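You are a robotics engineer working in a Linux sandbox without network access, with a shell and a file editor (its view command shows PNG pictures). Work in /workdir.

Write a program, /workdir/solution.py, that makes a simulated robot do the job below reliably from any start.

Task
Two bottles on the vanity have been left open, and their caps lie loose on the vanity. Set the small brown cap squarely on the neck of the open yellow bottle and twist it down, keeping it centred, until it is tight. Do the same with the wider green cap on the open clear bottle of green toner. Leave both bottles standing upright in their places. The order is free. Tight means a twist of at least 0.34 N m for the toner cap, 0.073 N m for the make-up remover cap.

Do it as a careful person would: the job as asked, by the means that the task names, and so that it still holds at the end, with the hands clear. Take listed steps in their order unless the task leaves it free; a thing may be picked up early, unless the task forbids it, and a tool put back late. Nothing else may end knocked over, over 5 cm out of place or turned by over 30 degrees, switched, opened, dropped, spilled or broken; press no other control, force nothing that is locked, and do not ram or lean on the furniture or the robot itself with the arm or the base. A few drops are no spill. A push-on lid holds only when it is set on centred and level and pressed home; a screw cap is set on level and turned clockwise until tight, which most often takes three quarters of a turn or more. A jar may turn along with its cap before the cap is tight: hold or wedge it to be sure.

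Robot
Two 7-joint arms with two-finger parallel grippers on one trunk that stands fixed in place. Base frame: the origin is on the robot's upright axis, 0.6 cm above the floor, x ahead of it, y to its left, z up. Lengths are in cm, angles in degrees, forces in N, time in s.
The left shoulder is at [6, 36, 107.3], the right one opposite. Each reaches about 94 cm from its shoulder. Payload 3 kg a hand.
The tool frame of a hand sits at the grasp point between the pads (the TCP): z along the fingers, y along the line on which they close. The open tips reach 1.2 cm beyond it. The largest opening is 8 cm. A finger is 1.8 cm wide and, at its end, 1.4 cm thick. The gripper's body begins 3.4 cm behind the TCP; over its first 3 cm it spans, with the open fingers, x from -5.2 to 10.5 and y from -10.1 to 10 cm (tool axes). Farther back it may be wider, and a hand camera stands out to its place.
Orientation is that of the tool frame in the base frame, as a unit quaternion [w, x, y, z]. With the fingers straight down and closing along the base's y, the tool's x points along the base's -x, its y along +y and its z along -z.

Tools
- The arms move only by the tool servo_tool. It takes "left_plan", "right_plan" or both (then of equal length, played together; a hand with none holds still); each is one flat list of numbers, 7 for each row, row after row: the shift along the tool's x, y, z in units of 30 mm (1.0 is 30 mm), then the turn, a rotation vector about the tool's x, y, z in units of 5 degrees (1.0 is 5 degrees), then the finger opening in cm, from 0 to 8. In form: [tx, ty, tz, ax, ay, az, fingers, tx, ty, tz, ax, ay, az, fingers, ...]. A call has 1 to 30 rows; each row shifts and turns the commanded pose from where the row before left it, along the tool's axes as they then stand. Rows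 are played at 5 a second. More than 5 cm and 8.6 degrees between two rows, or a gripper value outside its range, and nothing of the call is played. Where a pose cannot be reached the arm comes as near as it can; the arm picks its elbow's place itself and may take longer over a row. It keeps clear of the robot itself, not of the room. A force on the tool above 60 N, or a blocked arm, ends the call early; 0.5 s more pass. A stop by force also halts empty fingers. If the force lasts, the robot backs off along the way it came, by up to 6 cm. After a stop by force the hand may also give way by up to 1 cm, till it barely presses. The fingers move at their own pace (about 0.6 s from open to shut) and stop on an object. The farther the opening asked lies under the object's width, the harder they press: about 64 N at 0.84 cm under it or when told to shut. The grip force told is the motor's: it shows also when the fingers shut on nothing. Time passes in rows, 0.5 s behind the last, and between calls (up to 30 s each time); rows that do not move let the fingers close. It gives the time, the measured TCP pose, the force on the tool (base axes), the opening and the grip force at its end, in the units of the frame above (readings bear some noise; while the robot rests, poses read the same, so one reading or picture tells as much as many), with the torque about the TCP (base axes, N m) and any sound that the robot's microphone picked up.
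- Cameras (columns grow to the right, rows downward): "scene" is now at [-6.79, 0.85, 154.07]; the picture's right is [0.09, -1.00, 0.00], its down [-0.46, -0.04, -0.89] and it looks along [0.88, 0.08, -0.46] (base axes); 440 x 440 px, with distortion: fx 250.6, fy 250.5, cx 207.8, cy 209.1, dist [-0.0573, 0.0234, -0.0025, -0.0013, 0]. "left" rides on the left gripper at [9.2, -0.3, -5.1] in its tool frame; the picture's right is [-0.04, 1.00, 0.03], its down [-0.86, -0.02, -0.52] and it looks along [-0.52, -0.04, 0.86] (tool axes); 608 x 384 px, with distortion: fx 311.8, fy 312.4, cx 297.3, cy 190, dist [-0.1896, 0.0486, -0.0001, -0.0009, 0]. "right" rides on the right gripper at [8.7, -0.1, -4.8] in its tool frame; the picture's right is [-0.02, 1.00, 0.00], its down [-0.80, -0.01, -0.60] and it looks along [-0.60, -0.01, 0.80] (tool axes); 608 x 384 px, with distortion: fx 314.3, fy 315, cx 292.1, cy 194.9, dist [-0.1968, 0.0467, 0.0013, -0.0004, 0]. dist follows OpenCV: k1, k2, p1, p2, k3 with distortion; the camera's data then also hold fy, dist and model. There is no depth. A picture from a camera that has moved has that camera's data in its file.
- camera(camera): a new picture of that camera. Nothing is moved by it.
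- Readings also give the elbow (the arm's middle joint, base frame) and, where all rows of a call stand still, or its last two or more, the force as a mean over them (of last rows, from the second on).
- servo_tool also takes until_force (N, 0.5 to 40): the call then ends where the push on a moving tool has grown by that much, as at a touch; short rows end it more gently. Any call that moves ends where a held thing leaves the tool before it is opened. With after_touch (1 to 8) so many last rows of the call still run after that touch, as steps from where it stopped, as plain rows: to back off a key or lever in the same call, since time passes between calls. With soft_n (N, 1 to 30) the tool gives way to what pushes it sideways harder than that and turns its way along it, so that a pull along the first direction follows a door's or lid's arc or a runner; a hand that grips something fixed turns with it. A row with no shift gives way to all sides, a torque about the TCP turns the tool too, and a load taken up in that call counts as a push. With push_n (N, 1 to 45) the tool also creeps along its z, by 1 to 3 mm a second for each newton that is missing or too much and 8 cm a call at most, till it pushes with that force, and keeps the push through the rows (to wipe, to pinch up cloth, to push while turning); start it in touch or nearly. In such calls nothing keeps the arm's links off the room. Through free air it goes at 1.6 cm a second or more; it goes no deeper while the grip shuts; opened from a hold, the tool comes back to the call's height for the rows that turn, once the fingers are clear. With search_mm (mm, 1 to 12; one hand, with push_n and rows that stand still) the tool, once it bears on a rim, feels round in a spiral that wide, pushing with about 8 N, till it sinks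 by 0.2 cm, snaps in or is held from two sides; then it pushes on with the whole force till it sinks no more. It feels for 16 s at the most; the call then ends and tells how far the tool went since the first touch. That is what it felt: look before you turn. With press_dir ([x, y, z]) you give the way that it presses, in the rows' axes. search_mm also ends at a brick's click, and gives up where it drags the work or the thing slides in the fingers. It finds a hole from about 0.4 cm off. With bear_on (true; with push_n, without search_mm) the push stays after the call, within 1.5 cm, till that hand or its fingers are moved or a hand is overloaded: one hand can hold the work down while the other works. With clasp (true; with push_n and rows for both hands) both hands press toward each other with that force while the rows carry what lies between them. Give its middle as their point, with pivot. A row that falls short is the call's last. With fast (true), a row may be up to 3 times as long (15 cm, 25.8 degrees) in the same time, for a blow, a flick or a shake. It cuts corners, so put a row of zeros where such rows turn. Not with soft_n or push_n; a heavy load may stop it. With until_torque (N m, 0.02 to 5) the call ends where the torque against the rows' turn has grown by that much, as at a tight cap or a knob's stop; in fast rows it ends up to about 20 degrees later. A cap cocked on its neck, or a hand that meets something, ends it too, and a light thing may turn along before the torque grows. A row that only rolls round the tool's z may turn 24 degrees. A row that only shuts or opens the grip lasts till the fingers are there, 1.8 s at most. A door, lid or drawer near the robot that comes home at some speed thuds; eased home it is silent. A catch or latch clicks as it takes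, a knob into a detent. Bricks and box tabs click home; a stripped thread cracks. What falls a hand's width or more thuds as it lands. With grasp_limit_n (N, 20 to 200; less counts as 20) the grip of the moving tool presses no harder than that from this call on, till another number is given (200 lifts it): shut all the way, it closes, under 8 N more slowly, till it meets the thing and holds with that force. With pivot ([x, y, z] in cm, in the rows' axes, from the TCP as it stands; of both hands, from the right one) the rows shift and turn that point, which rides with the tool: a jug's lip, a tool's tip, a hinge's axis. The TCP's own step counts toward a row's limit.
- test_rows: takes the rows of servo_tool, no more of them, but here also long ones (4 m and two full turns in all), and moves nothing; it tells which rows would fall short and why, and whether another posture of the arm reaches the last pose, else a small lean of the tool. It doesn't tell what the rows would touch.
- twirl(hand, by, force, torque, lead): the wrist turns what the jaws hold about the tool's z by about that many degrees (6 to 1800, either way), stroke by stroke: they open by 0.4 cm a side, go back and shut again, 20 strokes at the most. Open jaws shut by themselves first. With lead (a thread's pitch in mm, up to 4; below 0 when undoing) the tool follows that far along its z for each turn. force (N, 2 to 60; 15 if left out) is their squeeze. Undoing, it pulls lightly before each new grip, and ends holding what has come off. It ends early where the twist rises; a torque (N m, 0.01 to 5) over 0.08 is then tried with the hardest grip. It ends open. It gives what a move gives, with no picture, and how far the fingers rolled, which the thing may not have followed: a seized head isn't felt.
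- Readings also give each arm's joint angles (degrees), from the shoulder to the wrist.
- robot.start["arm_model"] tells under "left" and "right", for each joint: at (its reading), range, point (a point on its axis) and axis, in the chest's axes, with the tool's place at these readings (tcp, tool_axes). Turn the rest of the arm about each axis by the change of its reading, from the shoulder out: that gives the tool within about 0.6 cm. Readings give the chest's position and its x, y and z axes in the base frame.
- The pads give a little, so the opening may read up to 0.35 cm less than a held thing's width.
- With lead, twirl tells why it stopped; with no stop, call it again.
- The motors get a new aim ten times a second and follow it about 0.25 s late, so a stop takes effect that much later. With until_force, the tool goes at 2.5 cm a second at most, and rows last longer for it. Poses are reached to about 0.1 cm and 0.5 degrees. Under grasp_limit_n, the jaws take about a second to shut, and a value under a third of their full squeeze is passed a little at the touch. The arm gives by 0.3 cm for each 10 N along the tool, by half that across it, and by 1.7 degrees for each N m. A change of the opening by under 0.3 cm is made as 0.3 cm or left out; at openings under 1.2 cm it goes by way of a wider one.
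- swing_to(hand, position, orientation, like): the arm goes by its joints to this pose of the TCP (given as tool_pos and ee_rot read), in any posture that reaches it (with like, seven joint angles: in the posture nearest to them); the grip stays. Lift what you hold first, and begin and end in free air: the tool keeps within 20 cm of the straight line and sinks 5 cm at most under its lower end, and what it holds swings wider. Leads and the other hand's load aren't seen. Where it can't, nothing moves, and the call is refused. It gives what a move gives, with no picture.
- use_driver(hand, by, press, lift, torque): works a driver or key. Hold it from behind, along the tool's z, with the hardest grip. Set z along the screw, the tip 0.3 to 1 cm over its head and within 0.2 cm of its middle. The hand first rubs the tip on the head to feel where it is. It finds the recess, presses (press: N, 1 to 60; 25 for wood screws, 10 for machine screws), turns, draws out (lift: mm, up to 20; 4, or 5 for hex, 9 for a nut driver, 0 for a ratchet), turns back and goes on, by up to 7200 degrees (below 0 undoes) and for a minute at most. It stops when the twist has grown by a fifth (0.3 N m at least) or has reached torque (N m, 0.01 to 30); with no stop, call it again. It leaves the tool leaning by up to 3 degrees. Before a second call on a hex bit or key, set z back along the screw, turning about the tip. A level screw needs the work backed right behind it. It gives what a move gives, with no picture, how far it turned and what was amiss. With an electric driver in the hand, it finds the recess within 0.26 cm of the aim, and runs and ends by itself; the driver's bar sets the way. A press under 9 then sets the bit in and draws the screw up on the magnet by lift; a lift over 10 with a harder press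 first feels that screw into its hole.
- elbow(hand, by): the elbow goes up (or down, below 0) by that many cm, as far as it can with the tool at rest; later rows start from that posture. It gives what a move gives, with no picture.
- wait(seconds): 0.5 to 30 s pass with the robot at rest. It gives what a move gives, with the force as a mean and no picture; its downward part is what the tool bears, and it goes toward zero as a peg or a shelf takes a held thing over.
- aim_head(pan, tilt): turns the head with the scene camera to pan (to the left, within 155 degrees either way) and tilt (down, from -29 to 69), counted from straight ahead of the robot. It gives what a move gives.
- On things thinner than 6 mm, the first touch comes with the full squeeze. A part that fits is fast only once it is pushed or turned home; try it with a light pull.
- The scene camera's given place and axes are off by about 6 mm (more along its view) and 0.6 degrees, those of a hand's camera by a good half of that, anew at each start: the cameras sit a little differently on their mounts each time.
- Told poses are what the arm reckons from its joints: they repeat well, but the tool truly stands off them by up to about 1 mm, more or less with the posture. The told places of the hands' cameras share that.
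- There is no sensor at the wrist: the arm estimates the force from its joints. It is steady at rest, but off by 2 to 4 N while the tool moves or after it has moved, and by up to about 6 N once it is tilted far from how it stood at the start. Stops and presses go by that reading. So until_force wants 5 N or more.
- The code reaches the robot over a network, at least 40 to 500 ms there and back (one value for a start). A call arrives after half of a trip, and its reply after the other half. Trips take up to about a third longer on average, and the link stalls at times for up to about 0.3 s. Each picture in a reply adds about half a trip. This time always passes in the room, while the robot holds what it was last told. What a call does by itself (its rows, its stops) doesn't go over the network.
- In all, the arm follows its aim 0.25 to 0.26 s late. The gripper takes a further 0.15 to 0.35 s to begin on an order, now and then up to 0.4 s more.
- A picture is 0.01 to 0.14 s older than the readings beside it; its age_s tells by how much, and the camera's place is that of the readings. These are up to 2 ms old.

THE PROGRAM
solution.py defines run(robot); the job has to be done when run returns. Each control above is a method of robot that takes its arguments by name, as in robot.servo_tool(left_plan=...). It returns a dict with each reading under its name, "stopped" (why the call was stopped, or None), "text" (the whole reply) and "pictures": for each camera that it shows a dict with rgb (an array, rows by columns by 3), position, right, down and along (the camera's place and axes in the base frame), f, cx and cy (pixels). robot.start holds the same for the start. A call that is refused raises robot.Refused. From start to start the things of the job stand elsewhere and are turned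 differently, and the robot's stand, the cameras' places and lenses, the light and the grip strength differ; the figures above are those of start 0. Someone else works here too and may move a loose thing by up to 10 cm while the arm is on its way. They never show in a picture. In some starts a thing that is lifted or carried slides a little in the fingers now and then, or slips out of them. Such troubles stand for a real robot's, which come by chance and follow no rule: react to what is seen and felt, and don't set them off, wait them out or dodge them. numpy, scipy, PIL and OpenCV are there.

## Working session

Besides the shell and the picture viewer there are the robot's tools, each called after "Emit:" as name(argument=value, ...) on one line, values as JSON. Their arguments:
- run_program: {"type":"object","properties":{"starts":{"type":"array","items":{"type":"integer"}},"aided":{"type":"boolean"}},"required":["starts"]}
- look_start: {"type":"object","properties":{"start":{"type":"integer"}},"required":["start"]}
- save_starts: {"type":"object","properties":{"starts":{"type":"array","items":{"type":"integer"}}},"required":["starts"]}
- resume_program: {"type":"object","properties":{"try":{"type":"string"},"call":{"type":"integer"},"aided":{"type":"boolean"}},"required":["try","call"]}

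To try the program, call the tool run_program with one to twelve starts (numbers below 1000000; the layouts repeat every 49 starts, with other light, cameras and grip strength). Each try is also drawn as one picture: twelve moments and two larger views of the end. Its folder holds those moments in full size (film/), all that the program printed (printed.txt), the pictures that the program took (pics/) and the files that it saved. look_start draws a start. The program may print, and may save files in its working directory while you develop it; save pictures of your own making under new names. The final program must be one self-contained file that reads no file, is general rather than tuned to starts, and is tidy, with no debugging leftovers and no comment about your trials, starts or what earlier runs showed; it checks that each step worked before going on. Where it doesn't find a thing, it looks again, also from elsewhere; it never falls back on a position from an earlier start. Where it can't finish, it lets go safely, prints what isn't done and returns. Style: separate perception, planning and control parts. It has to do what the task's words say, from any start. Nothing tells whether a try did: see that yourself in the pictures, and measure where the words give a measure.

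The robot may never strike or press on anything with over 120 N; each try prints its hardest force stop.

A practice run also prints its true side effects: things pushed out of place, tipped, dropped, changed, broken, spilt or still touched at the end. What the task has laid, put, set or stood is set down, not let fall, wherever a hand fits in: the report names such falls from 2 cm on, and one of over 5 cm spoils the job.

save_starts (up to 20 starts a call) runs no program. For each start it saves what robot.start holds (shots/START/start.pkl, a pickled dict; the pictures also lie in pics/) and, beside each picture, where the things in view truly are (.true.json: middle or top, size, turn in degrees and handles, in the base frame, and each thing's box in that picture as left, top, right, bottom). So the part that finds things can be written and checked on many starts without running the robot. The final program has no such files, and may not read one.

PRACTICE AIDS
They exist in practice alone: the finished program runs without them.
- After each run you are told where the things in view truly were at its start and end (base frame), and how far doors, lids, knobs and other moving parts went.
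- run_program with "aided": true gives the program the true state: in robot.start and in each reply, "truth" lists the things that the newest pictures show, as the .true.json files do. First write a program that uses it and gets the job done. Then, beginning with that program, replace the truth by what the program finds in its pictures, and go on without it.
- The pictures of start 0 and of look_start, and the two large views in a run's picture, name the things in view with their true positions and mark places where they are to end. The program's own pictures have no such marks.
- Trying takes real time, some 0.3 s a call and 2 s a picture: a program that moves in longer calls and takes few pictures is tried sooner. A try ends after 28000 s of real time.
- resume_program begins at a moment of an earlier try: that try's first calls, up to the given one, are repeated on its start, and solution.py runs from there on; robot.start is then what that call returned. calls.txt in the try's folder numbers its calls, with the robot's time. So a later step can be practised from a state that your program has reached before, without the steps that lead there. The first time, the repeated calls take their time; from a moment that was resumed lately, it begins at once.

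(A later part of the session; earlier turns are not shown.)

Emit:
run_program(starts=[13,14,17,22,23,26,28,30], aided=true)

```text
start 13: the program crashed; ended at 13 s after 8 calls; force stops 0; side effects: none; picture: runs/011_start13/film.png
truly, at the start (base frame, cm): make-up remover bottle middle [75.5, 3.2, 93.0], turned 138.0 degrees; toner bottle middle [62.4, 3.2, 93.8], turned 95.0 degrees; make-up remover cap middle [59.1, -16.8, 86.6], turned -93.0 degrees; toner cap middle [53.8, -6.9, 86.6], turned -87.0 degrees; emery board middle [87.3, -1.6, 115.1], turned 90.0 degrees; eye pencil middle [65.8, -11.9, 85.8], turned -11.0 degrees; lipstick cap middle [88.0, -17.0, 117.7], turned -123.0 degrees; mascara middle [88.5, -19.2, 118.5], turned -93.0 degrees; tweezers arm middle [63.7, -7.7, 85.8], turned to -0.0 degrees (shut 0.0, open 5.0); tweezers middle [63.5, -7.3, 85.8], turned -157.0 degrees; lip gloss middle [92.5, -1.5, 117.8], turned -93.0 degrees; lipstick cap middle [88.6, -14.9, 117.7], turned -123.0 degrees; lipstick cap middle [88.4, -12.6, 117.7], turned -123.0 degrees; mascara middle [91.8, -1.2, 108.6], turned -3.0 degrees; lip gloss middle [89.4, -5.9, 117.8], turned -93.0 degrees; eye pencil middle [94.9, -0.4, 120.5], turned -93.0 degrees
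truly, at the end (base frame, cm): make-up remover bottle middle [75.5, 3.2, 93.0], turned 138.0 degrees; toner bottle middle [62.4, 3.2, 93.8], turned 95.0 degrees; lipstick middle [88.4, -12.6, 116.0], turned -123.0 degrees; eye cream tube middle [88.6, -8.5, 117.2], turned -105.0 degrees; mascara middle [88.5, -19.2, 118.5], turned -93.0 degrees; emery board middle [87.3, -1.6, 115.1], turned 90.0 degrees; lip gloss middle [89.4, -5.9, 117.8], turned -93.0 degrees; fixing spray bottle middle [92.6, -9.1, 118.3], turned -113.0 degrees; fixing spray cap middle [92.6, -9.1, 124.4], turned -113.0 degrees; false lashes box middle [88.5, -14.7, 104.4], turned -93.0 degrees; lip gloss middle [91.2, -14.0, 108.6], turned -3.0 degrees; mascara middle [91.3, -11.8, 108.6], turned -3.0 degrees; mascara middle [91.1, -16.2, 108.6], turned -3.0 degrees; make-up tray middle [92.5, -9.9, 116.1], turned -93.0 degrees; setting mist bottle middle [93.1, -5.2, 118.4], turned -118.0 degrees; lip gloss middle [91.0, -18.3, 108.6], turned -3.0 degrees
truly, parts that move: tweezers arm turns from 0 (shut) to 5 (open) degrees: -0 at the start, -0 to -0 on the way, -0 at the end; tweezers arm turns from 0 (shut) to 5 (open) degrees: -0 at the start, -0 to -0 on the way, -0 at the end; tweezers arm turns from 0 (shut) to 5 (open) degrees: -0 at the start, -0 to -0 on the way, -0 at the end; blush compact lid turns from 0 (shut) to 125 (open) degrees: -0 at the start, -0 to -0 on the way, -0 at the end
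Traceback (most recent call last):
  File "solution.py", line 52, in run
    try: job(b,robot)
         ~~~^^^^^^^^^
  File "solution.py", line 66, in job
    m=(C('toner bottle')+C('toner cap')+C('make-up remover bottle')+C('make-up remover cap'))/4
                                                                    ~^^^^^^^^^^^^^^^^^^^^^^^
  File "solution.py", line 60, in <lambda>
    C=lambda n:np.array(T[n]['centre'])
                        ~^^^
KeyError: 'make-up remover cap'

start 14: the program ran to its end; ended at 340 s after 140 calls; force stops 0; side effects: none; picture: runs/011_start14/film.png
truly, at the start (base frame, cm): make-up remover bottle middle [84.3, 17.6, 93.0], turned 74.0 degrees; toner bottle middle [72.1, 18.2, 93.8], turned 10.0 degrees; make-up remover cap middle [65.3, -2.1, 86.6], turned -85.0 degrees; lipstick cap middle [94.0, 1.7, 119.2], turned -115.0 degrees; mascara middle [94.8, -0.3, 120.0], turned -85.0 degrees; lipstick cap middle [94.3, 3.9, 119.2], turned -115.0 degrees; lipstick cap middle [93.8, 6.0, 119.2], turned -115.0 degrees; lipstick middle [93.8, 6.0, 117.5], turned -115.0 degrees; toner cap middle [58.9, 6.0, 86.7], turned -89.0 degrees; eye pencil middle [71.5, 3.4, 85.9], turned -3.0 degrees; false lashes box middle [93.9, 3.8, 105.1], turned -85.0 degrees; eye cream tube middle [93.5, 10.0, 118.8], turned -97.0 degrees; lip gloss middle [97.1, 0.4, 109.9], turned 5.0 degrees; lash serum bottle middle [98.0, 2.0, 119.9], turned -115.0 degrees; mascara middle [96.9, 2.7, 109.9], turned 5.0 degrees; tweezers arm middle [68.8, 7.5, 85.9], turned to -0.0 degrees (shut 0.0, open 5.0)
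truly, at the end (base frame, cm): make-up remover bottle middle [84.4, 17.4, 93.0], turned 74.0 degrees; toner bottle middle [71.0, 16.5, 93.8], turned 7.0 degrees; toner cap middle [71.0, 16.5, 101.1], turned 75.0 degrees; make-up remover cap middle [84.4, 17.4, 100.5], turned 136.0 degrees; tweezers middle [69.2, 11.3, 85.9], turned -151.0 degrees; tweezers arm middle [69.5, 10.9, 85.9], turned to -0.0 degrees (shut 0.0, open 5.0); tweezers middle [68.6, 7.9, 85.9], turned -149.0 degrees; tweezers arm middle [68.8, 7.5, 85.9], turned to -0.0 degrees (shut 0.0, open 5.0); lipstick cap middle [94.7, 1.0, 119.2], turned -115.0 degrees; eye pencil middle [71.5, 3.5, 85.9], turned -3.0 degrees; lipstick cap middle [94.5, 5.2, 119.2], turned -115.0 degrees; emery board middle [92.0, 15.7, 116.5], turned 96.0 degrees; eye cream tube middle [94.2, 9.2, 118.8], turned -97.0 degrees; mascara middle [95.5, -1.1, 120.0], turned -85.0 degrees; lip gloss middle [94.6, 11.9, 119.3], turned -85.0 degrees; false lashes box middle [94.6, 3.0, 105.1], turned -85.0 degrees
truly, parts that move: tweezers arm turns from 0 (shut) to 5 (open) degrees: -0 at the start, -0 to -0 on the way, -0 at the end; tweezers arm turns from 0 (shut) to 5 (open) degrees: -0 at the start, -0 to -0 on the way, -0 at the end; tweezers arm turns from 0 (shut) to 5 (open) degrees: -0 at the start, -0 to -0 on the way, -0 at the end; organiser small upper drawer slides from 0 (shut) to 110 (open) mm: 0.1 at the start, 0.1 to 0.1 on the way, 0.1 at the end; blush compact lid turns from 0 (shut) to 125 (open) degrees: -0 at the start, -0 to -0 on the way, -0 at the end; right sink stopper slides from 0 (shut) to 14 (open) mm: 14 at the start, 14 to 14 on the way, 14 at the end; powder compact lid turns from 0 (shut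) to 125 (open) degrees: -0 at the start, -0 to -0 on the way, -0 at the end; eyeshadow quad lid turns from 0 (shut) to 125 (open) degrees: -0 at the start, -0 to -0 on the way, -0 at the end

start 17: the program ran to its end; ended at 350 s after 142 calls; force stops 0; side effects: none; picture: runs/011_start17/film.png
truly, at the start (base frame, cm): make-up remover bottle middle [80.8, 20.0, 93.1], turned -129.0 degrees; toner bottle middle [69.7, 17.9, 93.9], turned -140.0 degrees; make-up remover cap middle [65.8, -2.5, 86.7], turned -83.0 degrees; lipstick cap middle [94.6, 2.6, 117.7], turned -113.0 degrees; lipstick middle [94.6, 2.6, 116.0], turned -113.0 degrees; mascara middle [95.4, 0.8, 118.5], turned -83.0 degrees; lipstick cap middle [94.8, 4.7, 117.7], turned -113.0 degrees; lipstick middle [94.8, 4.7, 116.0], turned -113.0 degrees; toner cap middle [58.4, 6.0, 86.8], turned -85.0 degrees; eye pencil middle [71.9, 3.4, 86.0], turned -1.0 degrees; lipstick cap middle [94.3, 6.8, 117.7], turned -113.0 degrees; lipstick middle [94.3, 6.8, 116.0], turned -113.0 degrees; false lashes box middle [94.2, 4.5, 104.3], turned -83.0 degrees; lip gloss middle [97.3, 1.3, 108.7], turned 6.0 degrees; tweezers arm middle [69.1, 7.3, 86.0], turned to -0.0 degrees (shut 0.0, open 5.0); tweezers middle [68.9, 7.7, 86.0], turned -147.0 degrees
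truly, at the end (base frame, cm): make-up remover bottle middle [80.8, 19.9, 93.1], turned -129.0 degrees; toner bottle middle [69.9, 18.0, 93.9], turned -142.0 degrees; toner cap middle [69.9, 18.0, 101.2], turned 81.0 degrees; make-up remover cap middle [80.8, 19.9, 100.6], turned 138.0 degrees; tweezers middle [69.5, 11.0, 86.0], turned -149.0 degrees; tweezers middle [68.9, 7.7, 86.0], turned -147.0 degrees; emery board middle [91.4, 16.8, 114.9], turned 98.0 degrees; tweezers arm middle [69.1, 7.3, 86.0], turned to -0.0 degrees (shut 0.0, open 5.0); tweezers arm middle [69.7, 10.6, 86.0], turned to -0.0 degrees (shut 0.0, open 5.0); lipstick cap middle [94.6, 2.6, 117.7], turned -113.0 degrees; eye pencil middle [71.9, 3.4, 86.0], turned -1.0 degrees; lipstick cap middle [94.3, 6.8, 117.7], turned -113.0 degrees; lipstick middle [94.6, 2.6, 116.0], turned -113.0 degrees; lipstick cap middle [94.8, 4.7, 117.7], turned -113.0 degrees; lipstick middle [94.3, 6.8, 116.0], turned -113.0 degrees; mascara middle [95.4, 0.8, 118.5], turned -83.0 degrees
truly, parts that move: tweezers arm turns from 0 (shut) to 5 (open) degrees: -0 at the start, -0 to -0 on the way, -0 at the end; tweezers arm turns from 0 (shut) to 5 (open) degrees: -0 at the start, -0 to -0 on the way, -0 at the end; tweezers arm turns from 0 (shut) to 5 (open) degrees: -0 at the start, -0 to -0 on the way, -0 at the end; organiser small upper drawer slides from 0 (shut) to 104 (open) mm: 0.2 at the start, 0.2 to 0.2 on the way, 0.2 at the end; blush compact lid turns from 0 (shut) to 125 (open) degrees: -0 at the start, -0 to -0 on the way, -0 at the end; right sink stopper slides from 0 (shut) to 14 (open) mm: 14 at the start, 14 to 14 on the way, 14 at the end; eyeshadow quad lid turns from 0 (shut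) to 125 (open) degrees: -0 at the start, -0 to -0 on the way, -0 at the end; organiser wide upper drawer slides from 0 (shut) to 104 (open) mm: 0.6 at the start, 0.6 to 0.6 on the way, 0.6 at the end

start 22: the program ran to its end; ended at 337 s after 142 calls; force stops 0; side effects: none; picture: runs/011_start22/film.png
truly, at the start (base frame, cm): make-up remover bottle middle [83.3, -6.4, 93.1], turned -175.0 degrees; toner bottle middle [73.1, -1.4, 93.9], turned 17.0 degrees; lipstick cap middle [93.2, -22.7, 119.1], turned -127.0 degrees; lipstick cap middle [93.9, -20.7, 119.1], turned -127.0 degrees; lipstick cap middle [93.9, -18.4, 119.1], turned -127.0 degrees; make-up remover cap middle [64.5, -21.2, 86.7], turned -96.0 degrees; eye cream tube middle [94.3, -14.4, 118.9], turned -107.0 degrees; lash serum bottle middle [97.2, -23.2, 119.8], turned -126.0 degrees; lash serum cap middle [97.2, -23.2, 126.1], turned -126.0 degrees; false lashes box middle [93.5, -20.8, 105.3], turned -96.0 degrees; lip gloss middle [95.9, -24.7, 109.7], turned -6.0 degrees; mascara middle [96.1, -22.5, 109.8], turned -6.0 degrees; lip gloss middle [95.2, -11.9, 119.2], turned -96.0 degrees; foundation box middle [98.0, -19.4, 120.3], turned -105.0 degrees; lip gloss middle [96.4, -20.2, 109.7], turned -6.0 degrees; emery board middle [93.4, -7.5, 116.4], turned 86.0 degrees
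truly, at the end (base frame, cm): make-up remover bottle middle [83.3, -6.2, 93.1], turned -175.0 degrees; toner bottle middle [73.1, -1.2, 93.9], turned 15.0 degrees; toner cap middle [73.1, -1.2, 101.2], turned 68.0 degrees; make-up remover cap middle [83.3, -6.2, 100.6], turned 126.0 degrees; emery board middle [93.4, -7.5, 116.4], turned 86.0 degrees; tweezers middle [71.0, -8.8, 86.0], turned -162.0 degrees; tweezers arm middle [71.1, -9.3, 86.0], turned to -0.0 degrees (shut 0.0, open 5.0); tweezers middle [69.7, -12.0, 86.0], turned -160.0 degrees; tweezers arm middle [69.9, -12.4, 86.0], turned to -0.0 degrees (shut 0.0, open 5.0); lip gloss middle [95.2, -11.9, 119.2], turned -96.0 degrees; lipstick cap middle [93.9, -18.4, 119.1], turned -127.0 degrees; eye pencil middle [71.7, -16.8, 85.9], turned -14.0 degrees; blush compact lid middle [95.0, -9.4, 106.3], turned to -0.0 degrees (shut 0.0, open 125.0); lipstick cap middle [93.9, -20.7, 119.1], turned -127.0 degrees; blush compact middle [95.0, -9.4, 105.5], turned -100.0 degrees; blush compact lid middle [95.0, -9.4, 104.7], turned to -0.0 degrees (shut 0.0, open 125.0)
truly, parts that move: tweezers arm turns from 0 (shut) to 5 (open) degrees: -0 at the start, -0 to -0 on the way, -0 at the end; tweezers arm turns from 0 (shut) to 5 (open) degrees: -0 at the start, -0 to -0 on the way, -0 at the end; blush compact lid turns from 0 (shut) to 125 (open) degrees: -0 at the start, -0 to -0 on the way, -0 at the end; blush compact lid turns from 0 (shut) to 125 (open) degrees: -0 at the start, -0 to -0 on the way, -0 at the end; blush compact lid turns from 0 (shut) to 125 (open) degrees: -0 at the start, -0 to -0 on the way, -0 at the end; organiser small upper drawer slides from 0 (shut) to 110 (open) mm: 0.9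 at the start, 0.9 to 0.9 on the way, 0.9 at the end; organiser wide upper drawer slides from 0 (shut) to 110 (open) mm: 0.8 at the start, 0.8 to 0.8 on the way, 0.8 at the end; powder compact lid turns from 0 (shut) to 125 (open) degrees: -0 at the start, -0 to -0 on the way, -0 at the end

start 23: the program ran to its end; ended at 360 s after 141 calls; force stops 0; side effects: none; picture: runs/011_start23/film.png
truly, at the start (base frame, cm): make-up remover bottle middle [89.7, 3.6, 94.4], turned -98.0 degrees; toner bottle middle [75.8, 8.0, 95.2], turned 164.0 degrees; toner cap middle [63.2, -3.8, 88.1], turned -89.0 degrees; make-up remover cap middle [68.6, -12.8, 88.0], turned -92.0 degrees; emery board middle [96.4, 2.6, 117.5], turned 89.0 degrees; tweezers arm middle [73.4, -3.7, 87.3], turned to -0.0 degrees (shut 0.0, open 5.0); tweezers middle [73.2, -3.2, 87.3], turned -156.0 degrees; eye pencil middle [75.5, -7.9, 87.3], turned -10.0 degrees; tweezers arm middle [74.4, -0.4, 87.3], turned to -0.0 degrees (shut 0.0, open 5.0); tweezers middle [74.3, 0.0, 87.3], turned -158.0 degrees; lip gloss middle [98.6, -1.5, 120.3], turned -92.0 degrees; lip gloss middle [101.4, 2.7, 120.3], turned -92.0 degrees; eye cream tube middle [97.9, -4.1, 120.0], turned -104.0 degrees
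truly, at the end (base frame, cm): make-up remover bottle middle [89.7, 3.6, 94.4], turned -95.0 degrees; toner bottle middle [75.8, 8.0, 95.2], turned 160.0 degrees; toner cap middle [75.8, 8.0, 102.5], turned 83.0 degrees; tweezers middle [73.2, -3.2, 87.3], turned -156.0 degrees; tweezers arm middle [73.4, -3.7, 87.3], turned to -0.0 degrees (shut 0.0, open 5.0); tweezers middle [74.3, 0.0, 87.3], turned -158.0 degrees; tweezers arm middle [74.4, -0.4, 87.3], turned to -0.0 degrees (shut 0.0, open 5.0); make-up remover cap middle [89.7, 3.7, 101.9], turned 134.0 degrees; eye pencil middle [75.5, -7.9, 87.3], turned -10.0 degrees; emery board middle [97.2, 2.6, 117.5], turned 87.0 degrees; lip gloss middle [99.2, -1.6, 120.3], turned -94.0 degrees
truly, parts that move: tweezers arm turns from 0 (shut) to 5 (open) degrees: -0 at the start, -0 to -0 on the way, -0 at the end; tweezers arm turns from 0 (shut) to 5 (open) degrees: -0 at the start, -0 to -0 on the way, -0 at the end; tweezers arm turns from 0 (shut) to 5 (open) degrees: -0 at the start, -0 to -0 on the way, -0 at the end; organiser small upper drawer slides from 0 (shut) to 109 (open) mm: -0 at the start, -0 to -0 on the way, -0 at the end; blush compact lid turns from 0 (shut) to 125 (open) degrees: -0 at the start, -0 to -0 on the way, -0 at the end; blush compact lid turns from 0 (shut) to 125 (open) degrees: -0 at the start, -0 to -0 on the way, -0 at the end; blush compact lid turns from 0 (shut) to 125 (open) degrees: -0 at the start, -0 to -0 on the way, -0 at the end; right sink hot tap turns from 0 (shut) to 75 (open) degrees: 0 at the start, 0 to 0 on the way, 0 at the end

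start 26: the program ran to its end; ended at 320 s after 142 calls; force stops 0; side effects: none; picture: runs/011_start26/film.png
truly, at the start (base frame, cm): make-up remover bottle middle [83.3, 19.5, 93.0], turned -159.0 degrees; toner bottle middle [75.9, 17.3, 93.8], turned 146.0 degrees; make-up remover cap middle [69.7, -3.4, 86.6], turned -84.0 degrees; emery board middle [95.3, 15.9, 116.0], turned 97.0 degrees; toner cap middle [63.0, 6.9, 86.6], turned -81.0 degrees
truly, at the end (base frame, cm): make-up remover bottle middle [83.3, 19.6, 93.0], turned -160.0 degrees; toner bottle middle [76.2, 17.5, 93.8], turned 145.0 degrees; toner cap middle [76.2, 17.5, 101.0], turned 86.0 degrees; make-up remover cap middle [83.3, 19.6, 100.4], turned 137.0 degrees; tweezers middle [72.4, 6.7, 85.8], turned -148.0 degrees; tweezers arm middle [72.7, 6.3, 85.8], turned to -0.0 degrees (shut 0.0, open 5.0); tweezers middle [73.0, 10.2, 85.8], turned -150.0 degrees; tweezers arm middle [73.2, 9.8, 85.8], turned to -0.0 degrees (shut 0.0, open 5.0); eye pencil middle [75.5, 2.2, 85.8], turned -2.0 degrees; emery board middle [95.3, 15.9, 116.0], turned 97.0 degrees
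truly, parts that move: tweezers arm turns from 0 (shut) to 5 (open) degrees: -0 at the start, -0 to -0 on the way, -0 at the end; tweezers arm turns from 0 (shut) to 5 (open) degrees: -0 at the start, -0 to -0 on the way, -0 at the end; tweezers arm turns from 0 (shut) to 5 (open) degrees: -0 at the start, -0 to -0 on the way, -0 at the end; blush compact lid turns from 0 (shut) to 125 (open) degrees: -0 at the start, -0 to -0 on the way, -0 at the end; right sink stopper slides from 0 (shut) to 14 (open) mm: 14 at the start, 14 to 14 on the way, 14 at the end; eyeshadow quad lid turns from 0 (shut) to 125 (open) degrees: -0 at the start, -0 to -0 on the way, -0 at the end; powder compact lid turns from 0 (shut) to 125 (open) degrees: -0 at the start, -0 to -0 on the way, -0 at the end

start 28: the program ran to its end; ended at 306 s after 142 calls; force stops 0; side effects: none; picture: runs/011_start28/film.png
truly, at the start (base frame, cm): make-up remover bottle middle [78.1, 22.4, 93.3], turned -126.0 degrees; toner bottle middle [66.5, 21.4, 94.1], turned 146.0 degrees; toner cap middle [58.8, 7.8, 86.9], turned -79.0 degrees; make-up remover cap middle [65.6, -1.0, 86.9], turned -84.0 degrees; tweezers arm middle [68.3, 8.7, 86.1], turned to -0.0 degrees (shut 0.0, open 5.0); tweezers middle [68.0, 9.1, 86.1], turned -148.0 degrees; eye pencil middle [71.1, 4.5, 86.1], turned -2.0 degrees; tweezers arm middle [68.9, 12.2, 86.1], turned to -0.0 degrees (shut 0.0, open 5.0); tweezers middle [68.6, 12.6, 86.1], turned -150.0 degrees; emery board middle [91.8, 18.1, 115.3], turned 98.0 degrees; powder brush middle [78.3, 2.3, 87.1], turned 12.0 degrees
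truly, at the end (base frame, cm): make-up remover bottle middle [78.1, 22.4, 93.3], turned -125.0 degrees; toner bottle middle [66.5, 21.6, 94.1], turned 146.0 degrees; toner cap middle [66.5, 21.6, 101.3], turned 87.0 degrees; make-up remover cap middle [78.1, 22.4, 100.7], turned 139.0 degrees; tweezers arm middle [68.9, 12.2, 86.1], turned to -0.0 degrees (shut 0.0, open 5.0); tweezers arm middle [68.3, 8.7, 86.1], turned to -0.0 degrees (shut 0.0, open 5.0); tweezers middle [68.0, 9.1, 86.1], turned -148.0 degrees; emery board middle [91.8, 18.1, 115.3], turned 98.0 degrees; eye pencil middle [71.1, 4.5, 86.1], turned -2.0 degrees; lipstick cap middle [94.8, 3.7, 118.1], turned -114.0 degrees; lipstick cap middle [94.5, 7.9, 118.1], turned -114.0 degrees; lipstick middle [94.8, 3.7, 116.4], turned -114.0 degrees; lipstick cap middle [95.0, 5.8, 118.1], turned -114.0 degrees; mascara middle [95.6, 1.7, 118.9], turned -84.0 degrees; lipstick middle [94.5, 7.9, 116.4], turned -114.0 degrees; lipstick middle [95.0, 5.8, 116.4], turned -114.0 degrees
truly, parts that move: tweezers arm turns from 0 (shut) to 5 (open) degrees: -0 at the start, -0 to -0 on the way, -0 at the end; tweezers arm turns from 0 (shut) to 5 (open) degrees: -0 at the start, -0 to -0 on the way, -0 at the end; blush compact lid turns from 0 (shut) to 125 (open) degrees: -0 at the start, -0 to -0 on the way, -0 at the end; blush compact lid turns from 0 (shut) to 125 (open) degrees: -0 at the start, -0 to -0 on the way, -0 at the end; blush compact lid turns from 0 (shut) to 125 (open) degrees: -0 at the start, -0 to -0 on the way, -0 at the end; tweezers arm turns from 0 (shut) to 5 (open) degrees: -0 at the start, -0 to -0 on the way, -0 at the end; right sink stopper slides from 0 (shut) to 14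 (open) mm: 14 at the start, 14 to 14 on the way, 14 at the end; eyeshadow quad lid turns from 0 (shut) to 125 (open) degrees: -0 at the start, -0 to -0 on the way, -0 at the end

start 30: the program ran to its end; ended at 365 s after 142 calls; force stops 0; side effects: none; picture: runs/011_start30/film.png
truly, at the start (base frame, cm): make-up remover bottle middle [87.6, 15.2, 93.9], turned 103.0 degrees; toner bottle middle [76.4, 15.5, 94.7], turned 23.0 degrees; make-up remover cap middle [69.6, -5.2, 87.5], turned -87.0 degrees; toner cap middle [62.1, 4.2, 87.6], turned -83.0 degrees
truly, at the end (base frame, cm): make-up remover bottle middle [87.6, 15.2, 93.9], turned 103.0 degrees; toner bottle middle [76.5, 15.2, 94.7], turned 23.0 degrees; toner cap middle [76.5, 15.2, 102.0], turned 84.0 degrees; make-up remover cap middle [87.6, 15.2, 101.4], turned 136.0 degrees; tweezers middle [73.0, 5.5, 86.8], turned -151.0 degrees; tweezers arm middle [73.2, 5.1, 86.8], turned to -0.0 degrees (shut 0.0, open 5.0); tweezers middle [73.7, 9.0, 86.8], turned -153.0 degrees; eye pencil middle [75.7, 0.9, 86.7], turned -5.0 degrees; tweezers arm middle [73.9, 8.6, 86.8], turned to -0.0 degrees (shut 0.0, open 5.0); lipstick cap middle [97.5, -1.5, 118.9], turned -117.0 degrees; mascara middle [98.2, -3.5, 119.7], turned -87.0 degrees
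truly, parts that move: tweezers arm turns from 0 (shut) to 5 (open) degrees: -0 at the start, -0 to -0 on the way, -0 at the end; tweezers arm turns from 0 (shut) to 5 (open) degrees: -0 at the start, -0 to -0 on the way, -0 at the end; tweezers arm turns from 0 (shut) to 5 (open) degrees: -0 at the start, -0 to -0 on the way, -0 at the end; organiser small upper drawer slides from 0 (shut) to 106 (open) mm: 0 at the start, 0 to 0 on the way, 0 at the end; blush compact lid turns from 0 (shut) to 125 (open) degrees: -0 at the start, -0 to -0 on the way, -0 at the end; right sink hot tap turns from 0 (shut) to 75 (open) degrees: 0 at the start, 0 to 0 on the way, 0 at the end; eyeshadow quad lid turns from 0 (shut) to 125 (open) degrees: -0 at the start, -0 to -0 on the way, -0 at the end; organiser wide upper drawer slides from 0 (shut) to 106 (open) mm: 0 at the start, 0 to 0 on the way, 0 at the end
```

```bash
cd /workdir; ls; ls dev runs | head -80; cat dev/base.py; cat dev/proto.py
```

```text
dev
pics
runs
shots
solution.py
start0
dev:
a.png
b.png
base.py
cam.py
kin.py
m_left.png
m_right.png
m_scene.png
mont.py
proto.py
tr.py

runs:
003_start0
004_start0
005_start0
006_start0
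007_start0
008_start0
009_start0
010_start1
010_start10
010_start11
010_start12
010_start2
010_start3
010_start4
010_start5
010_start6
010_start7
010_start8
010_start9
011_start13
011_start14
011_start17
011_start22
011_start23
011_start26
011_start28
011_start30
import numpy as np, pickle, cv2
from scipy.spatial.transform import Rotation as Rot

def quat_R(q): return Rot.from_quat([q[1],q[2],q[3],q[0]]).as_matrix()
def R_quat(R):
    q=Rot.from_matrix(R).as_quat(); return [q[3],q[0],q[1],q[2]]
def Rz(a): return Rot.from_euler('z',a,degrees=True).as_matrix()
def Ry(a): return Rot.from_euler('y',a,degrees=True).as_matrix()
np.set_printoptions(suppress=True)
DOWN=np.diag([-1.,1,-1])
def att(heading,dip=90): return Rz(heading)@Ry(dip-90)@DOWN
class Bot:
    def __init__(s,robot):
        s.r=robot; s.s=robot.start; s.log=[]
    def pose(s,h): return np.array(s.s[h+'_tool_pos']),quat_R(s.s[h+'_ee_rot'])
    def rows(s,h,p,R,g,step=3.,turn=7.):
        p0,R0=s.pose(h)
        rv=Rot.from_matrix(R0.T@R).as_rotvec()
        n=int(max(1,np.ceil(np.linalg.norm(p-p0)/step),np.ceil(np.degrees(np.linalg.norm(rv))/turn)))
        out=[]
        for i in range(n):
            Ri=R0@Rot.from_rotvec(rv*i/n).as_matrix()
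            out.append(list(Ri.T@(p-p0)/n/3)+list(np.degrees(rv)/n/5)+[g])
        return out
    def play(s,h,rows,**k):
        for i in range(0,len(rows),30):
            s.s=s.r.servo_tool(**{h+'_plan':[float(x) for r in rows[i:i+30] for x in r]},**k)
            if s.s['stopped']: s.txt('STOP',s.s['stopped'][:230]); break
        return s.s
    def move(s,h,p,R,g=8,step=3.,turn=7.,**k):
        p=np.array(p,float)
        s.play(h,s.rows(h,p,R,g,step,turn),**k)
        p1,R1=s.pose(h)
        s.txt(h,'to',p.round(2),'err',(p1-p).round(2),round(np.degrees(Rot.from_matrix(R1.T@R).magnitude()),2),'q',s.s[h+'_joint angles'],'F',s.s[h+'_wrist_force'],'gap',s.s[h+'_finger_gap'],'t',s.s['t'],list(s.s.get('pictures',{})))
        return s.s
    def pic(s,c,tag=''):
        r=s.r.camera(camera=c)
        s.log.append(dict(tag=tag,cam=c,pic=r['pictures'][c],truth=r.get('truth'),state={k:v for k,v in s.s.items() if k not in('pictures','truth')}))
        return r
    def show(s,h,tag=''):
        d=s.s; p,R=s.pose(h)
        extra={k:v for k,v in d.items() if not k.startswith(('left','right','chest','head','stopped')) and k not in('text','t','truth','pictures') and v}
        s.txt(tag,h,p,'hd %.1f'%np.degrees(np.arctan2(-R[1,0],-R[0,0])),'F',d[h+'_wrist_force'],'T',d[h+'_wrist_torque'],'gap',d[h+'_finger_gap'],d[h+'_finger_force'],'t',d['t'],extra)
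    def grip(s,h,g,n=1,**k):
        s.play(h,[[0]*6+[g]]*n,**k); s.show(h,'grip')
    def txt(s,*a): print(*a,file=open('trace.txt','a'))
import numpy as np, pickle, cv2
from scipy.spatial.transform import Rotation as Rot

def quat_R(q): return Rot.from_quat([q[1],q[2],q[3],q[0]]).as_matrix()
def R_quat(R):
    q=Rot.from_matrix(R).as_quat(); return [q[3],q[0],q[1],q[2]]
def Rz(a): return Rot.from_euler('z',a,degrees=True).as_matrix()
def Ry(a): return Rot.from_euler('y',a,degrees=True).as_matrix()
np.set_printoptions(suppress=True)
DOWN=np.diag([-1.,1,-1])
def att(heading,dip=90): return Rz(heading)@Ry(dip-90)@DOWN
class Bot:
    def __init__(s,robot):
        s.r=robot; s.s=robot.start; s.log=[]
    def pose(s,h): return np.array(s.s[h+'_tool_pos']),quat_R(s.s[h+'_ee_rot'])
    def rows(s,h,p,R,g,step=3.,turn=7.):
        p0,R0=s.pose(h)
        rv=Rot.from_matrix(R0.T@R).as_rotvec()
        n=int(max(1,np.ceil(np.linalg.norm(p-p0)/step),np.ceil(np.degrees(np.linalg.norm(rv))/turn)))
        out=[]
        for i in range(n):
            Ri=R0@Rot.from_rotvec(rv*i/n).as_matrix()
            out.append(list(Ri.T@(p-p0)/n/3)+list(np.degrees(rv)/n/5)+[g])
        return out
    def play(s,h,rows,**k):
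        for i in range(0,len(rows),30):
            s.s=s.r.servo_tool(**{h+'_plan':[float(x) for r in rows[i:i+30] for x in r]},**k)
            if s.s['stopped']: s.txt('STOP',s.s['stopped'][:230]); break
        return s.s
    def move(s,h,p,R,g=8,step=3.,turn=7.,**k):
        p=np.array(p,float)
        s.play(h,s.rows(h,p,R,g,step,turn),**k)
        p1,R1=s.pose(h)
        s.txt(h,'to',p.round(2),'err',(p1-p).round(2),round(np.degrees(Rot.from_matrix(R1.T@R).magnitude()),2),'q',s.s[h+'_joint angles'],'F',s.s[h+'_wrist_force'],'gap',s.s[h+'_finger_gap'],'t',s.s['t'],list(s.s.get('pictures',{})))
        return s.s
    def pic(s,c,tag=''):
        r=s.r.camera(camera=c)
        s.log.append(dict(tag=tag,cam=c,pic=r['pictures'][c],truth=r.get('truth'),state={k:v for k,v in s.s.items() if k not in('pictures','truth')}))
        return r
    def show(s,h,tag=''):
        d=s.s; p,R=s.pose(h)
        extra={k:v for k,v in d.items() if not k.startswith(('left','right','chest','head','stopped')) and k not in('text','t','truth','pictures') and v}
        s.txt(tag,h,p,'hd %.1f'%np.degrees(np.arctan2(-R[1,0],-R[0,0])),'F',d[h+'_wrist_force'],'T',d[h+'_wrist_torque'],'gap',d[h+'_finger_gap'],d[h+'_finger_force'],'t',d['t'],extra)
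    def grip(s,h,g,n=1,**k):
        s.play(h,[[0]*6+[g]]*n,**k); s.show(h,'grip')
    def txt(s,*a): print(*a,file=open('trace.txt','a'))

def D(h): return np.array([np.cos(np.radians(h)),np.sin(np.radians(h)),0])
Z=np.array([0,0,1.])
def run(robot):
    b=Bot(robot)
    try: job(b,robot)
    finally: pickle.dump(b.log,open('log.pkl','wb'))
def job(b,robot):
    T={}
    def pic(tag,c='right'):
        r=b.pic(c,tag)
        for t in r['truth']: T[t['name']]=t
        b.txt('  PIC',tag,[(t['name'][0]+t['name'][-3:],t['centre'],t['yaw'],t['tilt']) for t in r['truth'] if 'toner' in t['name'] or 'remover' in t['name']])
    C=lambda n:np.array(T[n]['centre'])
    robot.aim_head(pan=0,tilt=42)
    b.move('left',[45,35,122],att(0))
    b.s=robot.swing_to(hand='left',position=[55,32,116],orientation=R_quat(att(-65,10)),like=[0,0,0,130,110,70,-130])
    b.move('right',[55,0,122],att(0)); pic('s0')
    b.move('right',[66,-12,120],att(70)); pic('s1'); pic('scene','scene')
    m=(C('toner bottle')+C('toner cap')+C('make-up remover bottle')+C('make-up remover cap'))/4
    zm=T['toner bottle']['foot_top_z'][0]; m[2]=zm
    b.move('right',m-D(120)*8+Z*28,att(120)); pic('s2')
    b.move('right',m-D(40)*22+Z*27,att(40,65)); pic('s3')
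    b.move('right',m-D(-20)*12+Z*28,att(-20)); pic('s4')
    E=min([t for l in b.log for t in l['truth'] if t['name']=='eye pencil'],key=lambda t:t['centre'][0])
    yaw=E['yaw']+8; u,v=D(yaw),D(yaw+90); F=np.array(E['centre'])-8.2*u+4.58*v
    W=F-u*4+v*5; P=F-u*4-v*25
    def pick(n,top,g,hd):
        for k in range(3):
            c=C(n)
            b.move('right',[c[0],c[1],zm+23],att(hd-60),g=g); pic('high')
            b.move('right',[c[0],c[1],zm+21],att(hd),g=g)
            b.move('right',c+Z*6,att(hd),g=g); pic('hover')
            if np.linalg.norm(C(n)-c)<.2: break
            b.move('right',[c[0],c[1],zm+23],att(hd),g=g)
        b.move('right',c+Z*(top-.45),att(hd),g=g,step=1.5)
        b.grip('right',0,grasp_limit_n=25); pic('gripped')
        b.move('right',c+Z*3,att(hd),g=0,step=1)
        b.move('right',[c[0],c[1],zm+25],att(hd),g=0,step=2); pic('lifted')
        return b.s['right_finger_gap']>1
    def take(n,A,h):
        for k in range(3):
            t=C(n); G=np.array([t[0],t[1],zm+h])
            b.move('left',G-D(-65)*7+Z*.5,A,step=2)
            b.move('right',G-D(60)*14+Z*(26-h),att(60,75)); pic('pre'); pic('preL','left')
            if np.linalg.norm(C(n)-t)<.2: break
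        b.move('left',G,A,step=1,g=7); pic('around')
        b.grip('left',0,grasp_limit_n=40); pic('held','left')
        return G
    def carry(A,*pts):
        p=b.pose('left')[0]; z=p[2]+1.2
        b.move('left',p+Z*1.2,A,g=0,step=.4)
        for q in pts: b.move('left',[q[0],q[1],z],A,g=0,step=1)
        pic('carried','left')
        b.move('left',[q[0],q[1],z-2.5],A,g=0,step=.15,until_force=6); pic('down','left')
    def screw(n,cn,top,tq):
        b.move('right',[W[0],W[1],zm+24],att(75),g=0); pic('neck')
        b.move('right',[W[0],W[1],zm+top+6],att(150),g=0); pic('neck')
        t=C(n); off=C(cn)-b.pose('right')[0]
        b.move('right',[t[0]-off[0],t[1]-off[1],zm+top+3],att(145),g=0); pic('over')
        b.play('right',[[0,0,.15/3,0,0,0,0]]*30,until_force=6); b.show('right')
        b.play('right',[[0]*7]*8,push_n=8,search_mm=4); b.show('right'); pic('seated')
        for i in range(9):
            b.s=robot.twirl(hand='right',by=60,force=20,torque=tq,lead=4); b.show('right','twirl'); st=b.s['stopped']; b.txt(st)
            p,R=b.pose('right'); b.play('right',b.rows('right',p,att(145),b.s['right_finger_gap'],turn=8))
            if st: break
        pic('tight')
        b.move('right',[p[0],p[1],zm+26],att(145),g=6); pic('capped')
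    def leave(A):
        b.grip('left',7); p=b.pose('left')[0]; b.move('left',p-D(-65)*7+Z*.5,A,step=1.5)
    A1,A2=att(-65,10),att(-65,18)
    G1=take('toner bottle',A1,11.5)
    if not pick('toner cap',1.5,6,70): b.txt('LOST'); pic('lost','scene'); return
    carry(A1,W); screw('toner bottle','toner cap',16.8,.55)
    b.move('right',[48,-15,zm+38],att(90))
    carry(A1,P); leave(A1)
    b.move('left',[G1[0]-3,G1[1]+10,zm+13],A2)
    G2=take('make-up remover bottle',A2,10)
    if not pick('make-up remover cap',1.2,4.5,15): b.txt('LOST'); pic('lost','scene'); return
    carry(A2,G1,W); screw('make-up remover bottle','make-up remover cap',15.2,.25)
    b.move('right',[48,-15,zm+38],att(90))
    carry(A2,G1,G2); leave(A2)
    b.move('left',[G1[0]-3,G1[1]+10,zm+13],A2)
    t=C('toner bottle'); G=np.array([P[0],P[1],zm+11.3])
    b.move('left',G-D(-65)*7+Z*.5,A1,step=2); b.move('left',G,A1,step=1,g=7); b.grip('left',0,grasp_limit_n=40)
    carry(A1,W,G1); leave(A1)
    b.move('left',[55,32,116],A1); b.move('right',[55,0,122],att(0)); pic('end')
```

```bash
cd /workdir; cat dev/cam.py dev/kin.py dev/mont.py dev/tr.py; nproc; free -g; python3 -c "import cv2, scipy, numpy; print(cv2.__version__, scipy.__version__, numpy.__version__)"
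```

```text
import numpy as np, cv2
def KD(p): return np.array([[p['f'],0,p['cx']],[0,p['fy'],p['cy']],[0,0,1.]]),np.array(p['dist'],float)
def axes(p): return np.array([p['right'],p['down'],p['along']],float)
def proj(p,X):
    X=np.atleast_2d(X); c=(X-p['position'])@axes(p).T
    K,D=KD(p); return cv2.projectPoints(c,np.zeros(3),np.zeros(3),K,D)[0][:,0]
def ray(p,uv):
    K,D=KD(p); n=cv2.undistortPointsIter(np.array(uv,float).reshape(-1,1,2),K,D,None,None,(3,50,1e-6))[:,0]
    d=np.c_[n,np.ones(len(n))]@axes(p); return d/np.linalg.norm(d,axis=1)[:,None]
def plane(p,o,ex,ey,xr,yr,ppc,grid=True):
    xs=np.arange(xr[0],xr[1],1/ppc); ys=np.arange(yr[1],yr[0],-1/ppc)
    X,Y=np.meshgrid(xs,ys); P=np.array(o)+X[...,None]*np.array(ex)+Y[...,None]*np.array(ey)
    uv=proj(p,P.reshape(-1,3)).reshape(*X.shape,2).astype(np.float32)
    im=cv2.remap(p['rgb'],uv[...,0],uv[...,1],cv2.INTER_CUBIC)
    if grid:
        for x in range(int(np.ceil(xr[0])),int(xr[1])+1):
            for y in range(int(np.ceil(yr[0])),int(yr[1])+1):
                cv2.circle(im,(int(round((x-xr[0])*ppc)),int(round((yr[1]-y)*ppc))),2 if x%5==0 and y%5==0 else 1,(255,0,0) if x%5==0 or y%5==0 else (0,0,255),-1)
    return im
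from base import *
from tr import *
from scipy.optimize import least_squares
class Arm:
    def __init__(s,st,h):
        m=st['arm_model'][h]; C=np.array(st['chest axes']).T; c=np.array(st['chest position'])
        s.q0=np.array(m['at']); s.rng=np.array(m['range']); s.P=np.array(m['point'])@C.T+c
        s.A=np.array(m['axis'])@C.T; s.A/=np.linalg.norm(s.A,axis=1)[:,None]; s.tcp=C@m['tcp']+c; s.R=C@np.array(m['tool_axes']).T
    def fk(s,q):
        R=np.eye(3);t=np.zeros(3);P=[];A=[]
        Rs=Rot.from_rotvec(s.A*np.radians(q-s.q0)[:,None]).as_matrix()
        for i in range(7):
            P.append(R@s.P[i]+t);A.append(R@s.A[i])
            t=R@(s.P[i]-Rs[i]@s.P[i])+t;R=R@Rs[i]
        return R@s.tcp+t,R@s.R,np.array(P),np.array(A)
    def ik(s,p,R,q,ez=None,w=0.002):
        q=np.array(q,float)
        def f(x):
            p1,R1,P,A=s.fk(x)
            r=[p1-p,Rot.from_matrix(R1@R.T).as_rotvec()*50,w*(x-q)]
            if ez is not None: r.append([0.05*(P[3,2]-ez)])
            return np.concatenate(r)
        r=least_squares(f,np.clip(q,s.rng[:,0]+2.1,s.rng[:,1]-2.1),bounds=(s.rng[:,0]+2,s.rng[:,1]-2))
        return r.x,np.linalg.norm(r.fun[:6])
import sys,glob
from PIL import Image
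def mont(ims,out,c=3,scale=1):
    ims=[Image.open(i) if isinstance(i,str) else (Image.fromarray(i) if not isinstance(i,Image.Image) else i) for i in ims]
    w=max(i.width for i in ims);h=max(i.height for i in ims)
    M=Image.new('RGB',(w*c,h*((len(ims)+c-1)//c)))
    for k,i in enumerate(ims): M.paste(i,(w*(k%c),h*(k//c)))
    if scale!=1: M=M.resize((int(M.width*scale),int(M.height*scale)),Image.LANCZOS)
    M.save(out)
if __name__=='__main__':
    mont(sys.argv[4:],sys.argv[1],int(sys.argv[2]),float(sys.argv[3]))
import json,glob,pickle
def truth(s):
    T={}
    for f in glob.glob(f'/workdir/shots/{s}/pics/*.true.json'):
        for t in json.load(open(f))['things']:
            T.setdefault(t['name'],t)
    return T
def start(s): return pickle.load(open(f'/workdir/shots/{s}/start.pkl','rb'))
2
               total        used        free      shared  buff/cache   available
Mem:               3           0           3           0           0           3
Swap:              0           0           0
4.12.0 1.16.1 2.3.5
```

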